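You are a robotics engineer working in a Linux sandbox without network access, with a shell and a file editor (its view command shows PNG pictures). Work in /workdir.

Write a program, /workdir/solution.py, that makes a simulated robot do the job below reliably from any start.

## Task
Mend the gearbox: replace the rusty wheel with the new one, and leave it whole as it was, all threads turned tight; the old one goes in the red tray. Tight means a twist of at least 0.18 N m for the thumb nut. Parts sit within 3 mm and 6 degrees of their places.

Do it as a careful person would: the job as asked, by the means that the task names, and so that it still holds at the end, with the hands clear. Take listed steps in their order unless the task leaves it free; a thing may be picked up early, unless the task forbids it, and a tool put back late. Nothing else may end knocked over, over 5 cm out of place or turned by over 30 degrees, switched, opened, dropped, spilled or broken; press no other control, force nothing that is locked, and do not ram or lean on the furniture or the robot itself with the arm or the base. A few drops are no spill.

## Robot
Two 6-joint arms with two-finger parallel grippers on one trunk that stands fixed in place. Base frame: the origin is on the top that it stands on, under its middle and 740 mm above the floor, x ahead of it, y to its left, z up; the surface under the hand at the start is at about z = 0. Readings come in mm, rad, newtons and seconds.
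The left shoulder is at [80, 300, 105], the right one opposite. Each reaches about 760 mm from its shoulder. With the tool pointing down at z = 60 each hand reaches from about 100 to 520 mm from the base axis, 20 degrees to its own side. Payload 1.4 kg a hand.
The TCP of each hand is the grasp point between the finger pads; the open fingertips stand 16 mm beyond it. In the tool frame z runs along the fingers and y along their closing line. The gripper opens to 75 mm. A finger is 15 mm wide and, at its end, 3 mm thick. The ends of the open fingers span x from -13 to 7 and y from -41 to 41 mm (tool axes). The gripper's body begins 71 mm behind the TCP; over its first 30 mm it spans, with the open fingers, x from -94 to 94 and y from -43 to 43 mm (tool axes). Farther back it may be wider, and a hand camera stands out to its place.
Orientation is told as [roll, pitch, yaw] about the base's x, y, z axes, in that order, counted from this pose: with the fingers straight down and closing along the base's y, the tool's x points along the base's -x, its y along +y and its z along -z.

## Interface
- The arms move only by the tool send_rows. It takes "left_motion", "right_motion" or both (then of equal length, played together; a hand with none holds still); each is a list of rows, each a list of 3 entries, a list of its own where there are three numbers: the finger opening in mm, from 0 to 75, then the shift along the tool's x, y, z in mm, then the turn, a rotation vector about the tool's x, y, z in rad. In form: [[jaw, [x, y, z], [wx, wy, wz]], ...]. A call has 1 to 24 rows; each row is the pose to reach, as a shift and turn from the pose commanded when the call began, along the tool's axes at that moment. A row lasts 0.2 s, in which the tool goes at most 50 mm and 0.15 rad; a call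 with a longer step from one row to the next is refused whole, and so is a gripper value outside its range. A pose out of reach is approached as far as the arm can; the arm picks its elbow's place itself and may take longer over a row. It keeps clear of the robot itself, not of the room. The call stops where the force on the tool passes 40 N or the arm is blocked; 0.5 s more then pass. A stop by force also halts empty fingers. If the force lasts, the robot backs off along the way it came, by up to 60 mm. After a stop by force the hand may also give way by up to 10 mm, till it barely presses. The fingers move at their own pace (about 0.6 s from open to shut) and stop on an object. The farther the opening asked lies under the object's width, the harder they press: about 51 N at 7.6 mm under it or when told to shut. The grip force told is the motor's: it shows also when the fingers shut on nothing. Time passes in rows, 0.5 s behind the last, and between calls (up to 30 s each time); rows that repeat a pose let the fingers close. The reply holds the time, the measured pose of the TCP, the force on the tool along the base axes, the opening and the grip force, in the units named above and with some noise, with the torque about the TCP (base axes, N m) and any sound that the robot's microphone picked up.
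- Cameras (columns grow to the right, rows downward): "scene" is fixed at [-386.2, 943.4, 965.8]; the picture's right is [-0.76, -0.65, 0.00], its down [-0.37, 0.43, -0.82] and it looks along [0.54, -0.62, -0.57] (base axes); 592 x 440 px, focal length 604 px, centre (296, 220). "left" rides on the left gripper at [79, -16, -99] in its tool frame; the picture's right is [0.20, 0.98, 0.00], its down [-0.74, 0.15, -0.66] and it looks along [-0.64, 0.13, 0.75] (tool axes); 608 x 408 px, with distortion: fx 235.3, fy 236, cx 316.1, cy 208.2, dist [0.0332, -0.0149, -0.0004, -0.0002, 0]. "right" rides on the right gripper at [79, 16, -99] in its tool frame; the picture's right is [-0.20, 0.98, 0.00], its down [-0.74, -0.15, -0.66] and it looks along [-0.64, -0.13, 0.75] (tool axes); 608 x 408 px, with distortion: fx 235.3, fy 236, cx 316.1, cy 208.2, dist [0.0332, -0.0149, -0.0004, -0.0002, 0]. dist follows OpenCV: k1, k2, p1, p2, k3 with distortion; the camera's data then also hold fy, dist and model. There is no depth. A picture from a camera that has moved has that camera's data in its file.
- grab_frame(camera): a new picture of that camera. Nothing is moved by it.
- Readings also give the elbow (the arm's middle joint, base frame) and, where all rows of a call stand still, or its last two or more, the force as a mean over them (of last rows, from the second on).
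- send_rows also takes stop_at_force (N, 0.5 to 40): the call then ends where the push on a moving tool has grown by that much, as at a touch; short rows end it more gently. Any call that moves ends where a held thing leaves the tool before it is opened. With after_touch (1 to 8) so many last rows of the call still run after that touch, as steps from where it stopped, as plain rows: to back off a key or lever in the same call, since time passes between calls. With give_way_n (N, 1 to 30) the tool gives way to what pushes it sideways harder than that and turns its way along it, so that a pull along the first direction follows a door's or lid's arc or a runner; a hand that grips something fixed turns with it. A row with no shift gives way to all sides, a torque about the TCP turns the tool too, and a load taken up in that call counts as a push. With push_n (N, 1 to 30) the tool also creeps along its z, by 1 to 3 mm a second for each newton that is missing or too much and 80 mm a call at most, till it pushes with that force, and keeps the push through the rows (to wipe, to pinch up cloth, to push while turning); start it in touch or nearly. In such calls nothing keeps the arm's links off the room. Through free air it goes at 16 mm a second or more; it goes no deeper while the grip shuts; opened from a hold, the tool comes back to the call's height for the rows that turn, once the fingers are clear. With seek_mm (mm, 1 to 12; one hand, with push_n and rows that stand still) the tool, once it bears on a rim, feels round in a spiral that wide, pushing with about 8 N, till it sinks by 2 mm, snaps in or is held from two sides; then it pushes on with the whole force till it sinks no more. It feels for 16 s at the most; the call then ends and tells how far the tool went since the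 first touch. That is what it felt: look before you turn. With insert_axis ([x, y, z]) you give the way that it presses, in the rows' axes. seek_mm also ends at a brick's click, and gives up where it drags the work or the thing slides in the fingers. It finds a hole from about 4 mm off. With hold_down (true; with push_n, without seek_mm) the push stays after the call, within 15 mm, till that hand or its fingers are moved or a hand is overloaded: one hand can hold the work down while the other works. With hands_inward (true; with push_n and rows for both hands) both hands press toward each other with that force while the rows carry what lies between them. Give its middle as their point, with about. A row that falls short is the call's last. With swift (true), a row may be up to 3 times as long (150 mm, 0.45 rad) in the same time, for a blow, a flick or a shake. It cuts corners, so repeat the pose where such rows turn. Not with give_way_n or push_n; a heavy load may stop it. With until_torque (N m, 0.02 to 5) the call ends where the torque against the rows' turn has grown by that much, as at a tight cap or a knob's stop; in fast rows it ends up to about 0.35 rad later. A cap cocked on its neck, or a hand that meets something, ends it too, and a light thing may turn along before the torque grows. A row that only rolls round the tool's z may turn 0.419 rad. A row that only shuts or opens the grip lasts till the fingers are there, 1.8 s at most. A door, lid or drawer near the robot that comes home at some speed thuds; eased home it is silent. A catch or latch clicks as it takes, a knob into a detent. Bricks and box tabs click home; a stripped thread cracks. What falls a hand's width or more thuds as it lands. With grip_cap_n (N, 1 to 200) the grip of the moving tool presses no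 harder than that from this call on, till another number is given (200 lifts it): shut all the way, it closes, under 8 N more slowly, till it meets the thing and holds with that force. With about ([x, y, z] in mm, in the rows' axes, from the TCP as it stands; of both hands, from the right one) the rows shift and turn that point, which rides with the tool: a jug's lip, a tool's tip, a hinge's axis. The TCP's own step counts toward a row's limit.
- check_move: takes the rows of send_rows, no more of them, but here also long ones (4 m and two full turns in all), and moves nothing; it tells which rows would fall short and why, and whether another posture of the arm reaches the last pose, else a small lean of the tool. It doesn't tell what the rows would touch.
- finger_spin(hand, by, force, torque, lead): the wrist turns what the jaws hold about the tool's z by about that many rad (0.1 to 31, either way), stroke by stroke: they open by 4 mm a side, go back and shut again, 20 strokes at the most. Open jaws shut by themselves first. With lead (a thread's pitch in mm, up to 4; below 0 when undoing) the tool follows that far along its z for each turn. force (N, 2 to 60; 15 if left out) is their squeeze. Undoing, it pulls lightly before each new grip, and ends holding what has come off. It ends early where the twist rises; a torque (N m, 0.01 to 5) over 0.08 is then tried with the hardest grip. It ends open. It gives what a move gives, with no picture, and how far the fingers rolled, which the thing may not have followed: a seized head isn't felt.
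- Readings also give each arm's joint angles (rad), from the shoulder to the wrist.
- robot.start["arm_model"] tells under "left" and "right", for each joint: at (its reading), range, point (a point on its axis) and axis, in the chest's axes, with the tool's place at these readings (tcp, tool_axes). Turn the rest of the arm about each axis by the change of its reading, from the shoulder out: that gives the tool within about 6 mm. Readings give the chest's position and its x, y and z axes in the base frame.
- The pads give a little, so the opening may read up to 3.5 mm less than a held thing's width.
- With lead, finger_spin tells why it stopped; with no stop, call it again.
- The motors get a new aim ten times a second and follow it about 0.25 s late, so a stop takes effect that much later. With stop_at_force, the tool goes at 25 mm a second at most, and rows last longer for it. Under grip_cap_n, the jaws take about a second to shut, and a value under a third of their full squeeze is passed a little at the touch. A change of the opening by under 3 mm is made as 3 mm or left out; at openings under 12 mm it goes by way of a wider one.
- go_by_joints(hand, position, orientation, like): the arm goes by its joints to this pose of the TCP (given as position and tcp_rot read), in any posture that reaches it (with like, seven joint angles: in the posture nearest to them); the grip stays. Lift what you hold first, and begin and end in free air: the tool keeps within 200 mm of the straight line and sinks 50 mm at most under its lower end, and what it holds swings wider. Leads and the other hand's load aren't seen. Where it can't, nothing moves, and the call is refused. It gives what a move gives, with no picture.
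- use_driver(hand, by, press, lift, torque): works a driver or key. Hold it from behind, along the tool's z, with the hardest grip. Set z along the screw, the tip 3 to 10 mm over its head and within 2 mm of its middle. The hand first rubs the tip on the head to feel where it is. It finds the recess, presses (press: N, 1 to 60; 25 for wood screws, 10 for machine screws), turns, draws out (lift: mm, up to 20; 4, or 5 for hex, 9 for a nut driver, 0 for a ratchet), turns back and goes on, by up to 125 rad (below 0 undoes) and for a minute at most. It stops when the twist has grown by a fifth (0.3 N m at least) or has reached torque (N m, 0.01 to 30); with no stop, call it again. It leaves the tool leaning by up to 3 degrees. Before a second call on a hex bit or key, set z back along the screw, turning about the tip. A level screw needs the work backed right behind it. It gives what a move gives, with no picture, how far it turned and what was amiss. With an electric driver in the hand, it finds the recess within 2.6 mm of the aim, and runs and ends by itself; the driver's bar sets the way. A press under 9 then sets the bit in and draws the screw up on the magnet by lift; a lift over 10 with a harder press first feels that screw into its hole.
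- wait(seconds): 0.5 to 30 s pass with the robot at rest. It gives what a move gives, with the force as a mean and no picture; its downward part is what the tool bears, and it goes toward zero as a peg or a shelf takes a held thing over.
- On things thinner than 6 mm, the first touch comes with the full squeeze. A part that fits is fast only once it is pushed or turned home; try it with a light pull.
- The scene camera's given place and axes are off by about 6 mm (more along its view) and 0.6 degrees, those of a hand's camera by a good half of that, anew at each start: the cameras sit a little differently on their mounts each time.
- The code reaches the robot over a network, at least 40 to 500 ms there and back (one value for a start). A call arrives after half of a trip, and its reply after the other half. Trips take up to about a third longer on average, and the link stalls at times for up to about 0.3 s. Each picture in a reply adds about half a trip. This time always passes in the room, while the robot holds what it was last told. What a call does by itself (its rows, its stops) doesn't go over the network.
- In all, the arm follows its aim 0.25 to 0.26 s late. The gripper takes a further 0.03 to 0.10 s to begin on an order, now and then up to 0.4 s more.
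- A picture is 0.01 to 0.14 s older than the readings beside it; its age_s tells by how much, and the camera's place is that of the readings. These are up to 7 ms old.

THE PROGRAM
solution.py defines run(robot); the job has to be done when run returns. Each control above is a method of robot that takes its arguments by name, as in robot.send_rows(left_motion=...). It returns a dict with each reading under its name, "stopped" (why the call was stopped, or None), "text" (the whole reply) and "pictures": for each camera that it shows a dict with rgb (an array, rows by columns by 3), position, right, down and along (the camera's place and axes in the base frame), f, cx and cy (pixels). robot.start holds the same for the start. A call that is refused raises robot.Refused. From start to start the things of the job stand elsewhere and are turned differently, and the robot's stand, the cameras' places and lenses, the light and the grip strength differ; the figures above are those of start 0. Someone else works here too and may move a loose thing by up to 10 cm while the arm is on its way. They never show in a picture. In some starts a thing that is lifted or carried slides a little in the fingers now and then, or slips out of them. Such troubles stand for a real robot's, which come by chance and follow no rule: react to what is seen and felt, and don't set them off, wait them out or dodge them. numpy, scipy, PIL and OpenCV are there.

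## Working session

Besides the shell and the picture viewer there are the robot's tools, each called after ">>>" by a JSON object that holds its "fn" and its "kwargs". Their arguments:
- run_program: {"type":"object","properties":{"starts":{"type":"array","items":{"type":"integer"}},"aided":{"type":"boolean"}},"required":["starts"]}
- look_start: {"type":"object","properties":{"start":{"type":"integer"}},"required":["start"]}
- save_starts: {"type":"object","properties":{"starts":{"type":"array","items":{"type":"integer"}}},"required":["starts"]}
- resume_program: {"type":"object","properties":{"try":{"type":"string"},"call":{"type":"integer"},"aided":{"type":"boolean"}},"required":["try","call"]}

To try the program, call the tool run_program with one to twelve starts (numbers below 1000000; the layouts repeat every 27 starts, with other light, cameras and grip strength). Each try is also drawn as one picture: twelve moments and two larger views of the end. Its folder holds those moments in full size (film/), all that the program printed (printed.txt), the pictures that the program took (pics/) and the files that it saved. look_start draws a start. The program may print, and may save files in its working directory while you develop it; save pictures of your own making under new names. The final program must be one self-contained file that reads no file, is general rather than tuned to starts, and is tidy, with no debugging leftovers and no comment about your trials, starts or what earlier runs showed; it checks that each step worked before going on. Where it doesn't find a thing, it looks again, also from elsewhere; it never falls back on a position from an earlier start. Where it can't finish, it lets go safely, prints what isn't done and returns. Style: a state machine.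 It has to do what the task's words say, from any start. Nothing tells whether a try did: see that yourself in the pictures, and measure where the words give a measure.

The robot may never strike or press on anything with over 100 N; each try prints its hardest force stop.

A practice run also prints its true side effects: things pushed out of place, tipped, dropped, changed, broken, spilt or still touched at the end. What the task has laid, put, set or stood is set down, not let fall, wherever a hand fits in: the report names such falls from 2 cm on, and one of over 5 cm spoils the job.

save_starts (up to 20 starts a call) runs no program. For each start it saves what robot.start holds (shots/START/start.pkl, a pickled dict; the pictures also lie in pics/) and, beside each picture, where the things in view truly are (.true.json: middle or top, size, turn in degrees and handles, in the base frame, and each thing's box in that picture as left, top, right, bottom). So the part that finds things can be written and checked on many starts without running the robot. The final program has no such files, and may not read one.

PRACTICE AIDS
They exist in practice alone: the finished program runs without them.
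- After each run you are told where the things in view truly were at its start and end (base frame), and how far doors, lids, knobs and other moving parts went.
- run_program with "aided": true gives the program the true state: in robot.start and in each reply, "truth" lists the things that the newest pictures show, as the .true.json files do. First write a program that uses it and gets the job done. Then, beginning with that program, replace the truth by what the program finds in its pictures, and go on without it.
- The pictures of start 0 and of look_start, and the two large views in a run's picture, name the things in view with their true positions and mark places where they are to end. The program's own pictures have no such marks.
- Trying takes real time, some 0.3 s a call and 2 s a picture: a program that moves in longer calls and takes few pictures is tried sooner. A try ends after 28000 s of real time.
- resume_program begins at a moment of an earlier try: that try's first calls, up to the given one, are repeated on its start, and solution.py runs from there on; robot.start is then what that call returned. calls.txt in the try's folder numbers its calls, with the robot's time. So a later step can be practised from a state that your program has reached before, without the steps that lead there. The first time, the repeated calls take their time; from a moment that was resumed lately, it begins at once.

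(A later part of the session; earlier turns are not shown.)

View /tmp/g.png

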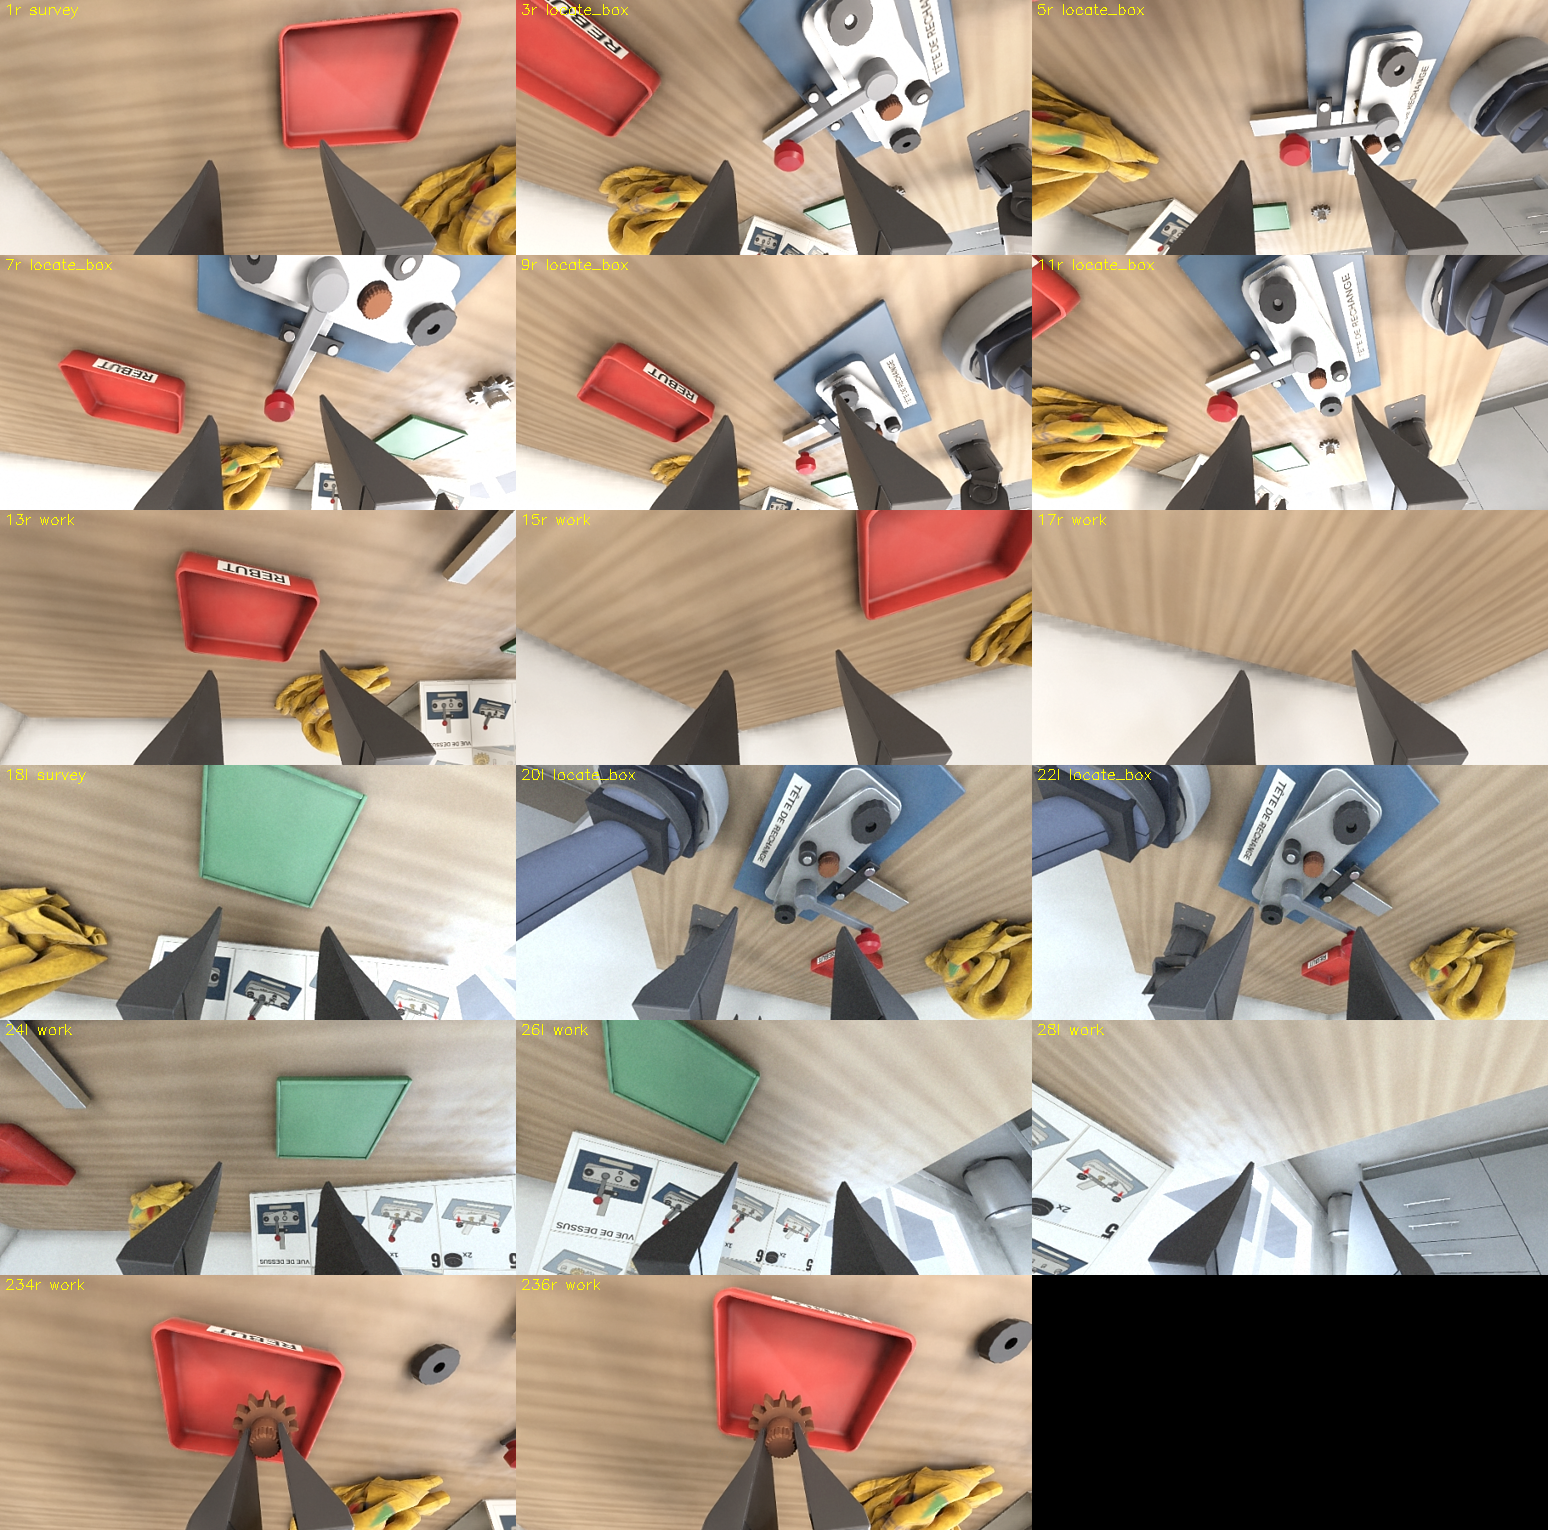

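```bash
cd /workdir && wc -l src/*.py dev/* && cat src/10_geom.py src/20_shape.py src/30_parts.py
```

```text
    110 src/10_geom.py
    107 src/20_shape.py
     72 src/30_parts.py
    262 src/40_vision.py
    306 src/50_arm.py
    238 src/60_cell.py
    272 src/70_moves.py
    143 src/80_fit.py
    179 src/90_job.py
     21 dev/an1.py
     40 dev/ba0.py
   4561 dev/ba1.pkl
     21 dev/ba1.py
      4 dev/core.py
     14 dev/crop.py
     99 dev/dbg.py
     20 dev/e1.py
      9 dev/e2.py
     10 dev/e3.py
     14 dev/e4.py
     21 dev/e5.py
     30 dev/fing.pkl
     13 dev/fing.py
     83 dev/fing2.py
     24 dev/geo.py
      8 dev/grid.py
     32 dev/kin.py
     61 dev/lab.py
     39 dev/lib0.py
    110 dev/lib1.py
     16 dev/looks.py
     11 dev/m3.py
      2 dev/mk.sh
     17 dev/model1.py
     19 dev/ov.py
    110 dev/pm.py
     85 dev/vis.py
     29 dev/x1.py
     59 dev/x2.py
     67 dev/x3.py
     20 dev/x4.py
     42 dev/x5.py
   7400 total
"""Swap the rusty wheel of the gearbox for the new one.

Lengths are mm, angles rad, poses 4x4 matrices. The gearbox's frame lies on the table midway
between its two studs, x along them, y toward its handle. Every part has a frame of its own
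at the middle of its underside.
"""
from collections import Counter
from enum import Enum
from functools import cached_property, lru_cache

import cv2
import numpy as np
from scipy.spatial.transform import Rotation

# ---------------------------------------------------------------- geometry

UP = np.array([0.0, 0.0, 1.0])
DOWN = np.diag([-1.0, 1.0, -1.0])


def rodrigues(w):
    return cv2.Rodrigues(np.asarray(w, float))[0]


def rotvec(R):
    return Rotation.from_matrix(R).as_rotvec()


def rot_z(angle):
    return rodrigues(UP * angle)


def frame(R=np.eye(3), p=(0, 0, 0)):
    T = np.eye(4)
    T[:3, :3], T[:3, 3] = R, p
    return T


def flat(x, y, z=0.0, yaw=0.0):
    return frame(rot_z(yaw), (x, y, z))


def inverse(T):
    return frame(T[:3, :3].T, -T[:3, :3].T @ T[:3, 3])


def apply(T, points):
    return np.asarray(points, float) @ T[:3, :3].T + T[:3, 3]


def shifted(T, shift):
    return frame(T[:3, :3], T[:3, 3] + shift)


def raised(T, height):
    return shifted(T, UP * height)


def turned(T, w, about):
    R = rodrigues(w)
    return frame(R, about - R @ about) @ T


def gap(A, B):
    """Shift and turn, along the outer axes, that take pose A to pose B."""
    return np.r_[B[:3, 3] - A[:3, 3], rotvec(B[:3, :3] @ A[:3, :3].T)]


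def nudged(T, step):
    return frame(rodrigues(step[3:]) @ T[:3, :3], T[:3, 3] + step[:3])


def norm(v):
    return np.linalg.norm(v, axis=-1)


def unit(v):
    return v / np.maximum(norm(v), 1e-9)[..., None]


def wrap(angle, period=2 * np.pi):
    return (angle + period / 2) % period - period / 2


def yaw_of(T):
    return np.arctan2(T[1, 0] - T[0, 1], T[0, 0] + T[1, 1])


def pointing(p, heading, lean=0.0):
    """A tool's pose: fingers down, camera on the side opposite the heading, fingertips leant toward it."""
    return frame(rot_z(heading) @ rodrigues([0, -lean, 0]) @ DOWN, p)


def heading_of(tool):
    return yaw_of(tool[:3, :3] @ DOWN)


def tilt_of(T):
    return np.arccos(min(abs(T[2, 2]), 1))


def lattice(*axes):
    return np.stack(np.meshgrid(*axes, indexing="ij"), -1).reshape(-1, len(axes))


def proper(R):
    u, _, vt = np.linalg.svd(R)
    return u @ vt


# ---------------------------------------------------------------- shapes

def circle(radius, centre=(0, 0), n=24, phase=0.0):
    a = np.arange(n) * 2 * np.pi / n + phase
    return np.c_[centre[0] + radius * np.cos(a), centre[1] + radius * np.sin(a)]


def rect(x0, x1, y0, y1):
    return np.array([[x0, y0], [x1, y0], [x1, y1], [x0, y1]], float)


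def rounded(corners, radius, n=4):
    corners, out = np.asarray(corners, float), []
    for a, b, c in zip(np.roll(corners, 1, 0), corners, np.roll(corners, -1, 0)):
        first = np.arctan2(*(b - a)[::-1])
        bend = (np.arctan2(*(c - b)[::-1]) - first) % (2 * np.pi)
        half = first + bend / 2
        middle = b + radius / np.cos(bend / 2) * np.array([-np.sin(half), np.cos(half)])
        out += [middle + radius * np.array([np.sin(t), -np.cos(t)])
                for t in first + bend * np.linspace(0, 1, n)]
    return np.array(out)


class Shape:
    """Points along a thing's edges, and the convex solids that it is made of."""

    def __init__(self):
        self.rows, self.solids, self.hulls = [], [], []

    @cached_property
    def table(self):
        """One row a point: place, tangent, the normals of both faces, is it a crease, weight."""
        return np.array(self.rows).reshape(-1, 14)

    @cached_property
    def skin(self):
        """Points all over the edges of the solids."""
        pairs = [pair for a, b in self.hulls
                 for pair in (*zip(a, b), *zip(a, np.roll(a, 1, 0)), *zip(b, np.roll(b, 1, 0)))]
        points = np.vstack([np.linspace(a, b, 2 + int(norm(b - a) / 7)) for a, b in pairs])
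        return points[np.unique((points / 4).round(), axis=0, return_index=True)[1]]

    @cached_property
    def probes(self):
        """Points inside the shape, and points a little way outside it."""
        grid = lattice(*[np.arange(low - 11, high + 11, 3.0) for low, high in zip(self.skin.min(0), self.skin.max(0))])
        grid = np.random.default_rng(0).permutation(grid[grid[:, 2] > 0])
        depth = self.distance(grid)
        around = grid[(depth > 5) & (depth < 10)][:900]
        return grid[depth < -0.9][:70], around[norm(around[:, None] - self.skin).min(1) > 5]

    def edge(self, a, b, face1, face2, weight, step, crease=False):
        if weight > 0:
            n = max(1, int(norm(b - a) / step + 0.513))
            rest = np.r_[unit(b - a), face1, face2, crease or face1 @ face2 < 0.8, weight]
            self.rows += [np.r_[a + t * (b - a), rest] for t in (np.arange(n) + 0.5) / n]

    def loft(self, rings, weights=None, sides=1.0, step=3.0):
        """Adds the solid between convex outlines, given with their heights from below."""
        V = [np.c_[outline, np.full(len(outline), float(z))] for outline, z in rings]
        n = len(V[0])
        self.hulls += zip(V, V[1:])
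        walls = [unit(np.cross(np.roll(a, -1, 0) - a, b - a)) for a, b in zip(V, V[1:])]
        for a, b, f in zip(V, V[1:], walls):
            self.solids.append((np.vstack([f, UP, -UP]), np.r_[(f * a).sum(1), b[0, 2], -a[0, 2]]))
            for i in range(n):
                self.edge(a[i], b[i], f[i - 1], f[i], sides, min(step, 3.0))
        faces = [np.tile(-UP, (n, 1))] + walls + [np.tile(UP, (n, 1))]
        for k, a in enumerate(V):
            for i in range(n):
                self.edge(a[i], a[(i + 1) % n], faces[k][i], faces[k + 1][i],
                          1.0 if weights is None else weights[k], step)
        return self

    def prism(self, outline, z0, z1, foot=1.0, top=1.0, **options):
        return self.loft([(outline, z0), (outline, z1)], (foot, top), **options)

    def block(self, outline, z0, z1):
        return self.prism(outline, z0, z1, foot=0, top=0, sides=0)

    def mark(self, outline, z, weight=1.0, step=3.0, face=UP):
        V = np.c_[outline, np.full(len(outline), float(z))]
        for a, b in zip(V, np.roll(V, -1, 0)):
            self.edge(a, b, face, face, weight, step, True)
        return self

    def facing(self, eye):
        t = self.table
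        view = unit(eye - t[:, :3])
        f1, f2 = (view * t[:, 6:9]).sum(1), (view * t[:, 9:12]).sum(1)
        return (f1 * f2 < 0) | ((t[:, 12] > 0) & (np.minimum(f1, f2) > 0))

    def hides(self, points, eye, grow):
        hidden = np.zeros(len(points), bool)
        for A, b in self.solids:
            d0, d1 = points @ A.T - b - grow, A @ eye - b - grow
            t = d0 / np.where(d0 == d1, 1e-9, d0 - d1)
            enter = np.where((d0 > 0) & (d1 <= 0), t, 0).max(1)
            leave = np.where((d0 <= 0) & (d1 > 0), t, 1).min(1)
            hidden |= (leave > enter) & ~((d0 > 0) & (d1 > 0)).any(1)
        return hidden

    def distance(self, points):
        """At most the distance of each point from the shape; below zero inside it."""
        return np.min([(points @ A.T - b).max(-1) for A, b in self.solids], 0)


# ---------------------------------------------------------------- the gearbox and its parts

STUDS, AXLE, SHAFT, KNOB = (-74.0, 74.0), -21.25, 21.25, (-21.3, -25.9)
TOOTH = np.pi / 6
THREAD = 1.25


def housing_shape():
    s = Shape()
    s.prism(rect(-119.5, 119.5, -74.4, 74.4), 0, 10.6, foot=0.5, step=4)
    s.mark(rect(-55.3, 55.3, -65.3, -46.9), 10.6, step=4)
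    s.prism(rounded(rect(-89.8, 89.8, -33.8, 33.8), 13), 10.6, 27.2, foot=0.3, step=4)
    s.prism(rect(-12.7, 12.7, 33.8, 149.8), 18, 23.3, foot=0, step=4)
    s.prism(rect(-33.1, 33.1, 49.1, 66.8), 23.3, 27.6, foot=0)
    for x in (-25.1, 25.1):
        s.prism(circle(5.6, (x, 58), 12), 27.6, 31.1, foot=0)
    for x in STUDS:
        s.prism(circle(9.25, (x, 0), 16), 27.2, 41.6, foot=0.3, top=0.5, sides=0.5)
        s.loft([(circle(r, (x, 0), 12), z) for r, z in ((4, 41.6), (4, 57), (3.05, 58))], (0, 0, 1))
    return s.prism(circle(3.8, (AXLE, 0), 12), 27.2, 43, foot=0, top=0.5, sides=0.5)


def toothed_shape():
    s = Shape().block(circle(17.2, n=12, phase=TOOTH / 2), 0, 11.1)
    flank = np.array([(17.2, -2.8), (21.3, -2.1), (23.7, -0.8), (23.7, 0.8), (21.3, 2.1), (17.2, 2.8)])
    teeth = [flank @ rot_z(k * TOOTH)[:2, :2].T for k in range(12)]
    s.mark(np.vstack(teeth), 11.1, step=2.5)
    s.hulls.append(tuple(np.c_[circle(23.7), np.full(24, z)] for z in (0, 11.1)))
    return s


def wheel_shape():
    return toothed_shape().loft([(circle(r, n=16), z) for r, z in ((10.4, 11.1), (10.2, 32), (8.8, 34))], (0, 0.5, 0.5))


def brass_shape():
    s = toothed_shape().prism(circle(10.8, n=16), 11.1, 19.4, foot=0, top=0.5, sides=0.5)
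    return s.prism(circle(5, n=12), 19.4, 35.5, foot=0, top=0.5, sides=0.5)


def cover_shape():
    s = Shape()
    outline = [(-90.1, -15.3), (-35.3, -38.2), (-7.3, -38.2), (90.1, -16.5), (90.1, 21.7), (-90.1, 21.7)]
    s.prism(rounded(outline, 7.3, 3), 0, 4.1, foot=0.5, step=4)
    for x, radius in ((STUDS[0], 4.45), (STUDS[1], 4.45), (AXLE, 11.1), (SHAFT, 11.1)):
        s.mark(circle(radius, (x, 0), 16), 4.1)
    s.prism(circle(8.8, KNOB, 16), 4.1, 19.5)
    return s.prism(circle(4.3, KNOB, 12), 19.5, 22, foot=0)


def nut_shape():
    return Shape().prism(circle(14.65), 0, 17).mark(circle(4.2, n=12), 17)


def crank_shape():
    s = Shape().loft([(circle(r), z) for r, z in ((13.05, 0), (13.05, 24), (11.1, 26.2))], (1, 0.7, 0.5))
    s.prism(rect(-7.1, 7.1, 11, 103), 17, 23.2, foot=0, step=4, sides=0)
    knob = ((7, 29), (14.65, 36.7), (14.65, 48.5), (10.65, 52.7))
    return s.loft([(circle(r, (0, 97.2), 16), z) for r, z in knob], (0, 0.5, 0.5, 1))


def tray_shape():
    s = Shape().mark(rounded(rect(-67.2, 67.2, -52.5, 52.5), 10), 31.5, step=6)
    for x0, x1, y0, y1 in ((-67, 67, -52, -48), (-67, 67, 48, 52), (-67, -63, -52, 52), (63, 67, -52, 52)):
        s.block(rect(x0, x1, y0, y1), 0, 31)
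    return s.block(rect(-64, 64, -49, 49), 0, 4)


def pole_shape():
    return Shape().block(circle(55, n=12), 0, 90).block(circle(30, n=12), 90, 400)
```

```bash
cd /workdir && cat src/40_vision.py src/50_arm.py
```

```text
# ---------------------------------------------------------------- pictures

HUES = {   # ranges of warmth and greenness
    "wood": ((0.14, 0.6), (-0.025, 0.11)),
    "grey": ((-0.25, 0.14), (-0.07, 0.07)),
    "rust": ((0.45, 1.1), (-0.16, -0.015)),
    "red": ((0.45, 9), (-9, -0.16)),
}


class Picture:
    """A picture, its lens, and the pose of its camera."""

    def __init__(self, data):
        rgb = np.asarray(data["rgb"])
        self.height, self.width = rgb.shape[:2]
        self.focal = np.array([data["f"], data.get("fy", data["f"])], float)
        self.centre = np.array([data["cx"], data["cy"]]) - 0.5
        self.lens = np.array(data.get("dist", np.zeros(5)), float)
        self.image = cv2.GaussianBlur(rgb.astype(np.float32), (0, 0), 0.6)
        axes = np.array([data["right"], data["down"], data["along"]], float).T
        self.camera = frame(proper(axes), data["position"])
        self.free_rows = self.height
        self.own = []

    @cached_property
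    def tint(self):
        """Warmth and greenness against the grey of the gripper, and brightness against the whole picture."""
        light = np.log(cv2.GaussianBlur(self.image, (0, 0), 0.8) + 6)
        red, green, blue = light.transpose(2, 0, 1)
        warm, lush, bright = red - blue, green - (red + blue) / 2, light.mean(-1)
        gripper = np.s_[330:, 200:420]
        return warm - np.median(warm[gripper]), lush - np.median(lush[gripper]), bright - np.median(bright[:self.free_rows])

    def hue(self, *names):
        """For each pixel, from 0 to 1, how well it has one of these colours."""
        def within(value, low, high, soft):
            return np.clip(0.5 + np.minimum(value - low, high - value) / soft, 0, 1)
        warm, lush, _ = self.tint
        return np.max([within(warm, *HUES[n][0], 0.08) * within(lush, *HUES[n][1], 0.03) for n in names], 0)

    def covered(self, things):
        """The pixels that the hand, or one of these (shape, pose) pairs, may cover."""
        mask = np.zeros((self.height, self.width), np.uint8)
        mask[self.free_rows:] = 1
        for shape, pose in [*self.own, *things]:
            for rings in shape.hulls:
                local = apply(inverse(self.camera) @ pose, np.vstack(rings))
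                if local[:, 2].min() > 10:
                    cv2.fillConvexPoly(mask, cv2.convexHull(self.pixels(local).clip(-3000, 3000).astype(np.int32)), 1)
        return cv2.dilate(mask, np.ones((7, 7), np.uint8)).astype(np.float32)

    def pixels(self, points):
        """Pixels of points given in the camera's frame."""
        x = points[..., :2] / np.maximum(points[..., 2:], 1.0)
        r = np.minimum((x * x).sum(-1, keepdims=True), 3.0)
        k1, k2, p1, p2 = self.lens[:4]
        bent = x * (1 + k1 * r + k2 * r * r) + 2 * x[..., :1] * x[..., 1:] * [p1, p2] + (r + 2 * x * x) * [p2, p1]
        return bent * self.focal + self.centre

    def project(self, points):
        return self.pixels(apply(inverse(self.camera), points))

    def on_level(self, uv, z):
        """Where the rays of these pixels meet the level z; far off if they don't."""
        uv = np.asarray(uv, float)
        ray = 100 * np.concatenate([(uv - self.centre) / self.focal, np.ones(uv.shape[:-1] + (1,))], -1)
        for _ in range(4):
            ray[..., :2] += (uv - self.pixels(ray)) / self.focal * 100
        ray = ray @ self.camera[:3, :3].T
        return self.camera[:3, 3] + ray * (z - self.camera[2, 3]) / np.minimum(ray[..., 2:], -1.0)

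    def holds(self, uv, margin=3):
        return ((uv > margin).all(-1) & (uv[..., 0] < self.width - 1 - margin)
                & (uv[..., 1] < self.free_rows - 1 - margin))

    def sample(self, uv, image=None):
        uv = uv.astype(np.float32)
        return cv2.remap(self.image if image is None else image, uv[..., 0], uv[..., 1],
                         cv2.INTER_LINEAR, borderMode=cv2.BORDER_REPLICATE)

    def outline(self, points, tangents):
        """Pixels of edge points in the camera's frame, and the edges' normals in the picture."""
        uv = self.pixels(points)
        t = unit(self.pixels(points + 0.1 * tangents) - uv)
        return uv, np.stack([t[..., 1], -t[..., 0]], -1)

    def edges(self, uv, normal, reach, keep=3):
        """Offsets along the normals and strengths of the best few edges near each pixel."""
        steps = np.arange(-reach - 1, reach + 1.01, 0.5)
        line = uv[:, None] + steps[:, None] * normal[:, None]
        along = (normal[:, ::-1] * [-1, 1])[:, None]
        profile = sum(self.sample(line + k * along) for k in (-1, 0, 1)) / 3
        slope = np.sqrt(((profile[:, 2:] - profile[:, :-2]) ** 2).mean(-1)) * self.holds(line[:, 1:-1], 0)
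        a, b, c = slope[:, :-2], slope[:, 1:-1], slope[:, 2:]
        peak = np.where((b > a) & (b >= c), b, 0)
        place = steps[2:-2] + np.clip(0.25 * (c - a) / np.maximum(2 * b - a - c, 1e-6), -0.5, 0.5)
        best = np.argsort(-peak, 1)[:, :keep]
        return np.take_along_axis(place, best, 1), np.take_along_axis(peak, best, 1)

    def sees(self, points, others=()):
        """Which points of the base frame are in the picture and behind none of the (shape, pose) pairs."""
        local = apply(inverse(self.camera), points)
        seen = self.holds(self.pixels(local)) & (local[:, 2] > 20)
        for shape, pose in [*self.own, *others]:
            back = inverse(pose)
            seen[seen] = ~shape.hides(apply(back, points[seen]), apply(back, self.camera[:3, 3]), 0.3)
        return seen

    def visible(self, shape, pose, others=()):
        """The rows of a shape's table that show in the picture."""
        eye = apply(inverse(pose), self.camera[:3, 3])
        rows = shape.table[shape.facing(eye)]
        rows = rows[self.sees(apply(pose, rows[:, :3]), others)]
        return rows[~shape.hides(rows[:, :3], eye, -0.3)]


FINE = ((4, 2.0), (3, 1.1), (2, 0.7))
WIDE = ((9, 4.5), (6, 3.0)) + FINE


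def nearest_edges(places, strengths, guess, width):
    weight = strengths / (strengths + 6) * (strengths > 2) * np.exp(-0.5 * ((places - guess[:, None]) / width) ** 2)
    best = weight.argmax(1)[:, None]
    return np.take_along_axis(places, best, 1)[:, 0], np.take_along_axis(weight, best, 1)[:, 0]


def align(picture, rows_at, pose, slack, stages=FINE, prior=None):
    """Moves a pose till the edges that rows_at(pose) lists lie on the picture's edges.

    slack says how far the pose may stray from the prior (shift and turn in the prior's own axes).
    Returns the pose and the share of the edges that were found.
    """
    prior = pose if prior is None else prior
    stiff = np.diag(1 / np.array(slack, float) ** 2)
    to_camera, share = inverse(picture.camera), 0.0
    axes = to_camera[:3, :3] @ prior[:3, :3]
    for reach, width in stages:
        rows = rows_at(pose)
        if len(rows) < 12:
            return pose, 0.0
        seen = to_camera @ pose
        uv, normal = picture.outline(apply(seen, rows[:, :3]), rows[:, 3:6] @ seen[:3, :3].T)
        places, strengths = picture.edges(uv, normal, reach)
        for _ in range(5):
            seen = to_camera @ pose
            points = apply(seen, rows[:, :3])
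            now = picture.pixels(points)
            off = ((now - uv) * normal).sum(1)
            place, weight = nearest_edges(places, strengths, off, width)
            weight = weight * rows[:, 13]
            pull = np.stack([((picture.pixels(points + 0.01 * e) - now) * normal).sum(1) * 100 for e in np.eye(3)], 1)
            J = np.c_[pull @ axes, np.cross(points - seen[:3, 3], pull) @ axes]
            strayed = (gap(prior, pose).reshape(2, 3) @ prior[:3, :3]).ravel()
            step = np.linalg.solve(J.T @ (J * weight[:, None]) + stiff,
                                   J.T @ (weight * (place - off)) - stiff @ strayed)
            pose = nudged(pose, (step.reshape(2, 3) @ prior[:3, :3].T).ravel())
        share = weight.sum() / rows[:, 13].sum()
    return pose, share


def scatter(score, pose, spread, seed, count=1200, rounds=7):
    """Cross-entropy search about a pose for the best score(rotations, places)."""
    random, spread = np.random.default_rng(seed), np.array(spread, float)
    mean, cov = np.zeros(6), np.diag(spread ** 2)
    for _ in range(rounds):
        X = random.multivariate_normal(mean, cov, count)
        value = score(pose[:3, :3] @ Rotation.from_rotvec(X[:, 3:]).as_matrix(), apply(pose, X[:, :3]))
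        best = X[np.argsort(0.002 * ((X / spread) ** 2).sum(1) - value)[:count // 25]]
        mean, cov = best.mean(0), 0.85 * np.cov(best.T) + 0.15 * cov
    return pose @ frame(rodrigues(mean[3:]), mean[:3])


def blueness(picture):
    red, blue = picture.image[..., 0], picture.image[..., 2]
    return cv2.GaussianBlur(np.clip(((blue - red) / (blue + red + 10) - 0.04) / 0.1, 0, 1), (0, 0), 1.5)


def plate_probes():
    """Points of the gearbox's frame, with +1 where its blue plate shows and -1 where it doesn't."""
    out = []
    for grow, sign in ((-4, 1), (-11, 1), (5, -1), (13, -1)):
        p = Shape().mark(rect(-120 - grow, 120 + grow, -75 - grow, 75 + grow), 10, step=16).table[:, :3]
        handle = (p[:, 1] > 40) & (abs(p[:, 0]) < 36)
        label = (p[:, 1] < 0) & (p[:, 1] > -68) & (abs(p[:, 0]) < 58)
        p = p[~((handle | label) & (sign > 0))]
        out.append(np.c_[p, np.full(len(p), sign)])
    inner = Shape().mark(rect(-50, 50, -61, -52), 10, step=10).mark(rect(-84, 84, -28, 28), 27, step=14)
    inner.mark(rect(-28, 28, 54, 62), 27, step=10)
    return np.vstack(out + [np.c_[inner.table[:, :3], -np.ones(len(inner.rows))]])


def plate_guesses(picture, near=None):
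    """Rough poses of the gearbox, from the blue of its plate."""
    blue, probes, to_camera = blueness(picture), plate_probes(), inverse(picture.camera)

    def score(R, p):
        uv = picture.pixels(apply(to_camera, np.einsum("nij,pj->npi", R, probes[:, :3]) + p[:, None]))
        seen = picture.holds(uv)
        return (np.where(seen, picture.sample(uv, blue), 0.35) * probes[:, 3]).mean(1)

    starts = [] if near is None else [near]
    count, labels, stats, _ = cv2.connectedComponentsWithStats((blue[:picture.free_rows] > 0.5).astype(np.uint8))
    for label in 1 + np.argsort(-stats[1:, cv2.CC_STAT_AREA])[:3]:
        ground = picture.on_level(np.argwhere(labels == label)[::5, ::-1], 10)[:, :2]
        (x, y), size, _ = cv2.minAreaRect(ground.astype(np.float32))
        if stats[label, cv2.CC_STAT_AREA] > 300 and 110 < max(size) < 420:
            grid = lattice(*[np.arange(-60, 61, 12)] * 2, np.arange(0, 6.28, 0.1309))
            value = score(Rotation.from_euler("z", grid[:, 2]).as_matrix(), (grid + [x, y, 0]) * [1, 1, 0])
            dx, dy, yaw = grid[value.argmax()]
            starts += [flat(x + dx, y + dy, 0, yaw), flat(x + dx, y + dy, 0, yaw + np.pi)]
    for seed in (0, 1):
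        for start in starts:
            yield scatter(score, start, [14, 14, 10, 0.06, 0.06, 0.07], seed)


class Finder:
    """Looks in a picture for a shape of some colours, past the things that are known to be there."""

    def __init__(self, picture, shape, hues, known):
        self.picture, self.shape = picture, shape
        self.unseen = picture.covered(known)
        self.hue = cv2.GaussianBlur(picture.hue(*hues), (0, 0), 1.2)

    def scorer(self, near):
        """Tells for poses near this one by how much more the colours fill the outline than what is round it."""
        inside, around = self.shape.probes
        eye = apply(inverse(near), self.picture.camera[:3, 3])
        around = around[~self.shape.hides(around + 2 * (around - eye), eye, 3)][:50]

        def score(R, p):
            shares = []
            for probes, blank in ((inside, 0.6), (around, 0.25)):
                uv = self.picture.project(np.einsum("...ij,pj->...pi", R, probes) + p[:, None])
                seen = self.picture.holds(uv) * (1 - self.picture.sample(uv, self.unseen))
                shares.append((seen * self.picture.sample(uv, self.hue) + (1 - seen) * blank).mean(1))
            return shares[0] - 0.8 * shares[1]
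        return score

    def score(self, pose):
        return self.scorer(pose)(pose[:3, :3], pose[None, :3, 3])[0]

    def guesses(self, spots, stances, count=7):
        """The likeliest poses, of those with one of the stances at one of a grid of spots."""
        uv = self.picture.project(spots + 6 * UP)
        spots = spots[self.picture.holds(uv) & (self.picture.sample(uv, self.hue - self.unseen) > 0.4)]
        scores = np.zeros((len(stances), len(spots)))
        _, patch = np.unique((spots / 90).round(), axis=0, return_inverse=True)
        for members in (patch.ravel() == k for k in np.unique(patch)):
            for i, T in enumerate(stances):
                scores[i, members] = self.scorer(shifted(T, spots[members].mean(0)))(T[:3, :3], spots[members] + T[:3, 3])
        for _ in range(count):
            if scores.max(initial=0) < 0.25:
                return
            stance, spot = np.unravel_index(scores.argmax(), scores.shape)
            scores[np.ix_([norm(gap(T, stances[stance])[3:]) < 0.6 for T in stances], norm(spots - spots[spot]) < 18)] = 0
            pose = shifted(stances[stance], spots[spot])
            pose = scatter(self.scorer(pose), pose, [4, 4, 0.3, 0.004, 0.004, 0.12], 0, 300, 4)
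            if self.picture.holds(self.picture.project(apply(pose, self.shape.skin))).mean() > 0.85:
                yield pose


# ---------------------------------------------------------------- arms

class Trouble(Exception):
    """A step did not work."""


# The hand camera in the left tool's frame, and the outline that the left hand's fingers show it
# (side, then corners with the fingers shut). The right hand is their mirror image.
CAMERA = frame(proper(np.array([[0.2030, -0.7385, -0.6430], [0.9792, 0.1532, 0.1332], [0.0, -0.6567, 0.7541]])),
               (79.0, -16.35, -99.1))
FINGER_OUTLINE = (
    (-1, [(5.87, -24.71, -53.04), (6.09, -16.62, -34.23), (6.01, -7.04, -11.36), (5.74, -4.63, 2.72),
          (5.81, -2.18, 16.06), (3.74, -0.09, 18.61), (-5.07, 0.41, 16.49), (-18.12, 0.43, 1.17),
          (-54.31, -2.08, -39.07)]),
    (1, [(-42.81, 2.23, -25.54), (-18.03, 0.63, 1.99), (-5.31, 0.6, 15.91), (5.09, 0.58, 15.82),
         (6.01, 2.99, 15.7), (5.66, 5.62, 2.95), (6.0, 7.8, -11.27), (5.74, 23.5, -48.02), (4.42, 24.84, -59.47)]))
FINGER_SECTIONS = ((-70, -75, 25), (-52, -62, 25), (-11, -31, 8), (16, -6, 3.2))   # z, far x, thickness
FINGER_NEAR, FINGERTIP, OPEN = 6.2, 16.0, 75.0
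NEAREST = 170.0     # nearer to its foot, a hand meets its own arm
GRIPPER_ROW = 292   # the gripper's body fills a hand's picture from here down


@lru_cache(None)
def finger_shape(opening):
    s = Shape()
    for side in (-1, 1):
        s.loft([(rect(far - 1, FINGER_NEAR + 0.7, *sorted([side * opening / 2, side * (opening / 2 + thick + 1)])), z + 0.7)
                for z, far, thick in FINGER_SECTIONS], (0, 0, 0, 0), 0)
    return s


def hand_points(opening):
    return np.vstack([finger_shape(round(opening)).skin, np.c_[circle(100), np.full(24, -71)]])


class Chain:
    """An arm's kinematics."""

    def __init__(self, model, chest):
        self.used = [i for i, axis in enumerate(model["axis"]) if np.any(axis)]
        self.axes = unit(np.array(model["axis"], float)[self.used])
        self.points = np.array(model["point"], float)[self.used] + chest
        self.at, self.range = np.array(model["at"])[self.used], np.array(model["range"])[self.used]
        self.tool = frame(proper(np.array(model["tool_axes"]).T), np.array(model["tcp"]) + chest)
        self.foot = self.points[0, :2]

    def solve(self, q):
        """The tool's pose and its Jacobian."""
        R, p, axes, points = np.eye(3), np.zeros(3), [], []
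        for axis, point, angle in zip(self.axes, self.points, q - self.at):
            axes.append(R @ axis)
            points.append(R @ point + p)
            R = R @ rodrigues(axis * angle)
            p = points[-1] - R @ point
        T = frame(R, p) @ self.tool
        return T, np.vstack([np.cross(axes, T[:3, 3] - np.array(points)).T, np.array(axes).T])

    def pose(self, q):
        return self.solve(q)[0]

    def bearing(self, point):
        return np.arctan2(*(point[:2] - self.foot)[::-1])

    def joints(self, goal):
        """Joint angles for a pose, within their ranges or not; None if there are none."""
        q = np.array([self.bearing(goal[:3, 3]) * self.axes[0, 2], 0.3, 1.7, 1.1, 1.57, 0.0])
        T, J = self.solve(q)
        q[5] = gap(T, goal)[3:] @ J[3:, 5]
        scale = np.array([1, 1, 1, 200, 200, 200.0])
        for _ in range(30):
            T, J = self.solve(q)
            error, J = gap(T, goal) * scale, J * scale[:, None]
            if norm(error) < 0.01:
                return q
            step = np.linalg.solve(J.T @ J + 10 * np.eye(6), J.T @ error)
            q = q + step * min(1, 0.4 / abs(step).max())
        return None

    def room(self, q):
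        """How far the joints are from the nearest end of their ranges, or from a stretched elbow."""
        return min((q - self.range[:, 0]).min(), (self.range[:, 1] - q).min(), q[2] - 0.3)


class Hand:
    """One arm. Poses in and out are true ones; the motors' angles differ from them by offsets."""

    def __init__(self, link, side):
        self.link, self.side = link, side
        start = link.robot.start
        self.chain = Chain(link.models[side], np.array(start["chest position"]))
        self.mirror = np.diag([1.0, 1.0 if side == "left" else -1.0, 1.0])
        self.camera = frame(self.mirror @ CAMERA[:3, :3] @ np.diag([self.mirror[1, 1], 1, 1]), self.mirror @ CAMERA[:3, 3])
        self.offsets, self.calibrated, self.load = np.zeros(6), False, None
        self.aim, self.aim_known = self.read_pose(), True
        self.jaw = min(self.opening, OPEN)

    def reading(self, name):
        return self.link.last[f"{self.side}_{name}"]

    @property
    def opening(self):
        return self.reading("opening")

    def read_pose(self):
        return frame(Rotation.from_euler("xyz", self.reading("tcp_rot")).as_matrix() @ DOWN, self.reading("position"))

    def read_joints(self):
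        q = np.array(self.reading("joint angles"))[self.chain.used]
        T, J = self.chain.solve(q)
        return q + 0.7 * np.linalg.solve(J, gap(T, self.read_pose()))

    def pose(self):
        return self.chain.pose(self.read_joints() + self.offsets)

    def motors(self, pose):
        q = self.chain.joints(pose)
        return None if q is None else q - self.offsets

    def room(self, pose):
        q = self.motors(pose)
        return -1.0 if q is None else self.chain.room(q)

    def radius(self, pose):
        return norm(pose[:2, 3] - self.chain.foot)

    def roll(self, pose):
        return wrap(heading_of(pose) - self.chain.bearing(pose[:3, 3]))

    def reaches(self, pose):
        return NEAREST < self.radius(pose) < 620 and self.room(pose) > 0.05

    def strain(self, pose):
        """How awkward a pose is for this arm."""
        radius = self.radius(pose)
        return 0.2 * self.roll(pose) ** 2 + 3 * tilt_of(pose) + max(0, radius - 330, 220 - radius) / 100

    def leaned(self, pose):
        """The pose, with the fingers leant outward as far as it takes to reach it."""
        outward = unit(pose[:2, 3] - self.chain.foot)
        for angle in np.arange(0, 0.8, 0.05):
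            tried = turned(pose, angle * np.array([outward[1], -outward[0], 0]), pose[:3, 3])
            if self.room(tried) > 0.02:
                return tried
        raise Trouble(f"the {self.side} hand can't reach")

    def way(self, start, goal):
        """Poses from one to another, round the arm's foot and within the turn of its wrist."""
        ends = np.array([[*T[:3, 3], self.roll(T), *rotvec(rot_z(-heading_of(T)) @ T[:3, :3] @ DOWN)] for T in (start, goal)])
        span, least = ends[1] - ends[0], min(NEAREST + 20, self.radius(start), self.radius(goal))
        poses = []
        for row in np.linspace(*ends, 2 + int(max(norm(span[:2]) / 25, abs(span[3]) / 0.2))):
            out = row[:2] - self.chain.foot
            p = np.r_[self.chain.foot + unit(out) * max(norm(out), least), row[2]]
            poses.append(frame(rot_z(self.chain.bearing(p) + row[3]) @ rodrigues(row[4:]) @ DOWN, p))
        return poses

    def play(self, aims, jaw=None, **options):
        """Sends the motors through these poses. Returns False if the arm stopped short."""
        jaws = np.broadcast_to(self.jaw if jaw is None else jaw, len(aims)).astype(float)
        for i in range(0, len(aims), 24):
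            steps = [inverse(self.aim) @ aim for aim in aims[i:i + 24]]
            rows = [[float(j), s[:3, 3].tolist(), rotvec(s[:3, :3]).tolist()] for j, s in zip(jaws[i:], steps)]
            self.jaw = rows[-1][0]
            reply = self.link.call("send_rows", **{f"{self.side}_motion": rows}, **options)
            last = aims[i:i + 24][-1]
            self.aim = frame(proper(last[:3, :3]), last[:3, 3])
            stopped = reply["stopped"] or "out of reach" in reply["text"]
            if stopped:
                self.aim, self.aim_known = self.read_pose(), False
            self.check_load()
            if stopped:
                return False
        return True

    def check_load(self):
        part = self.load
        if part and self.opening < part.width - 5:
            part.lose(self.pose() @ part.held)
            raise Trouble(f"the {part.name} has slipped out")

    def glide(self, *aims, pace=30.0, rest=1, **options):
        """In straight lines through these poses of the motors."""
        rows = []
        for start, aim in zip([self.aim, *aims], aims):
            way = gap(start, aim)
            n = int(np.ceil(max(norm(way[:3]) / pace, norm(way[3:]) / 0.14, 1e-3)))
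            rows += [nudged(start, way * i / n) for i in range(1, n + 1)]
        return self.play(rows + rows[-1:] * rest, **options)

    def aim_for(self, pose):
        q = self.motors(pose)
        if q is None:
            raise Trouble(f"the {self.side} hand can't reach")
        return self.chain.pose(np.clip(q, self.chain.range[:, 0] + 0.012, self.chain.range[:, 1] - 0.012))

    def move(self, pose, **options):
        return self.glide(self.aim_for(pose), **options)

    def shift(self, step, **options):
        """Moves by a shift from where the motors aim, and so keeps what friction and load take off."""
        now = self.pose()
        return self.glide(nudged(self.aim, gap(self.aim_for(now), self.aim_for(shifted(now, step)))), **options)

    def regain_aim(self):
        """A stop leaves the motors' aim unknown. In free air this sets it anew."""
        if not self.aim_known:
            self.aim, self.aim_known = self.read_pose(), True
            self.link.call("go_by_joints", hand=self.side, position=self.reading("position"),
                           orientation=self.reading("tcp_rot"), like=self.reading("joint angles"))

    def settle(self, pose, within=0.6, depth=1.0, angle=0.016, tries=8):
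        """Works against the joints' friction till the hand is at the pose."""
        goal, boost, before = self.aim_for(pose), 1.0, None
        for _ in range(tries):
            error = gap(self.chain.pose(self.read_joints()), goal)
            if norm(error[:2]) < within and abs(error[2]) < depth and norm(error[3:]) < angle:
                return True
            stuck = before is not None and norm(error[:3] - before) < 0.35 * norm(before)
            boost, before = min(boost * 1.5, 2.0) if stuck else 0.85, error[:3]
            step = np.r_[error[:3] * min(boost, max(1.0, 1.6 / norm(error[:3]))), 0.7 * error[3:]]
            if norm(gap(goal, nudged(self.aim, step))[:3]) > 15 or not self.glide(nudged(self.aim, step), rest=0):
                break
        return False

    def lead(self):
        """How far the motors aim above the hand, which tells how hard it pulls or pushes."""
        return self.aim[2, 3] - self.read_pose()[2, 3]

    def wiggle(self, radius, twist):
        """Circles out and in again, with a twist to and fro."""
        t = np.linspace(0, 1, 25)[1:]
        size, phase = np.minimum(1, np.minimum(2.5 * t, 4 * (1 - t))), 2 * np.pi * 3.7 * t
        steps = np.c_[radius * np.cos(phase), radius * np.sin(phase), np.zeros((24, 3)), twist * np.sin(0.62 * phase)]
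        return self.play([nudged(self.aim, step) for step in steps * size[:, None]])

    def roll_span(self, point):
        """The least and the greatest heading of the upright tool at a point."""
        ends = []
        for step in (-0.1, 0.1):
            heading = self.chain.bearing(point)
            while self.room(pointing(point, heading + step)) > 0.06 and abs(heading - self.chain.bearing(point)) < 2.8:
                heading += step
            ends.append(heading)
        return ends

    def twirl(self, point, start, end, rise=0.0, **options):
        """Rolls the upright tool about the vertical through a point, from one heading to another."""
        n = int(np.ceil(abs(end - start) / 0.39 + 1e-6))
        while True:
            aims = [self.aim_for(pointing(point + UP * rise * t, start + (end - start) * t)) for t in np.linspace(0, 1, n + 1)]
            sideways = max(norm((inverse(a) @ b)[:2, 3]) for a, b in zip(aims, aims[1:]))
            if sideways < 0.95 or abs(end - start) / n < 0.14:
                break
            n = int(n * sideways / 0.95) + 1
        way = gap(self.aim, aims[0])
        steps = int(max(norm(way[:3]) / 30, norm(way[3:]) / 0.14)) + 1
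        return self.play([nudged(self.aim, way * i / steps) for i in range(1, steps)] + aims, **options)

    def grip(self, jaw, **options):
        return self.play([self.aim] * 2, jaw, **options)

    def look(self):
        picture = Picture(self.link.call("grab_frame", camera=self.side)["pictures"][self.side])
        picture.free_rows = GRIPPER_ROW
        self.place_camera(picture)
        return picture

    def place_camera(self, picture):
        tool = self.pose()
        picture.camera, picture.own = tool @ self.camera, [(finger_shape(round(self.opening)), tool)]

    def find_camera(self):
        """Finds how the camera sits on the hand, from the outline of the open fingers."""
        picture, outline = self.look(), Shape()
        for side, corners in FINGER_OUTLINE:
            V = (np.array(corners) + [0, side * self.opening / 2, 0]) @ self.mirror
            for a, b in zip(V, V[1:]):
                outline.edge(a, b, UP, UP, 1.0, max(1.0, norm(b - a) / 10))
        picture.camera, rows = self.camera, outline.table
        points = apply(inverse(self.camera), rows[:, :3])
        _, outward = picture.outline(points, rows[:, 3:6] @ self.camera[:3, :3] * self.mirror[1, 1])
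        grid = lattice(*[np.arange(-15, 15.1, 1.5)] * 3)
        uv, light = picture.pixels(points + (grid @ self.camera[:3, :3])[:, None]), picture.image.max(-1) + 10
        contrast = np.log(picture.sample(uv + 2 * outward, light) / picture.sample(uv - 2 * outward, light))
        moved = frame(p=grid[np.clip(contrast, -0.5, 0.5).mean(1).argmax()])
        moved, share = align(picture, lambda _: rows, moved, [4, 4, 4, 0.006, 0.005, 0.005])
        if share > 0.5:
            self.camera = inverse(moved) @ self.camera
        return share > 0.5


class Link:
    """The robot and its newest readings."""

    def __init__(self, robot):
        self.robot, self.last, self.models = robot, dict(robot.start), robot.start["arm_model"]

    def call(self, name, **arguments):
        try:
            reply = getattr(self.robot, name)(**arguments)
        except self.robot.Refused as refusal:
            raise Trouble(f"{name} was refused: {refusal}") from refusal
        self.last.update(reply)
        return reply
```

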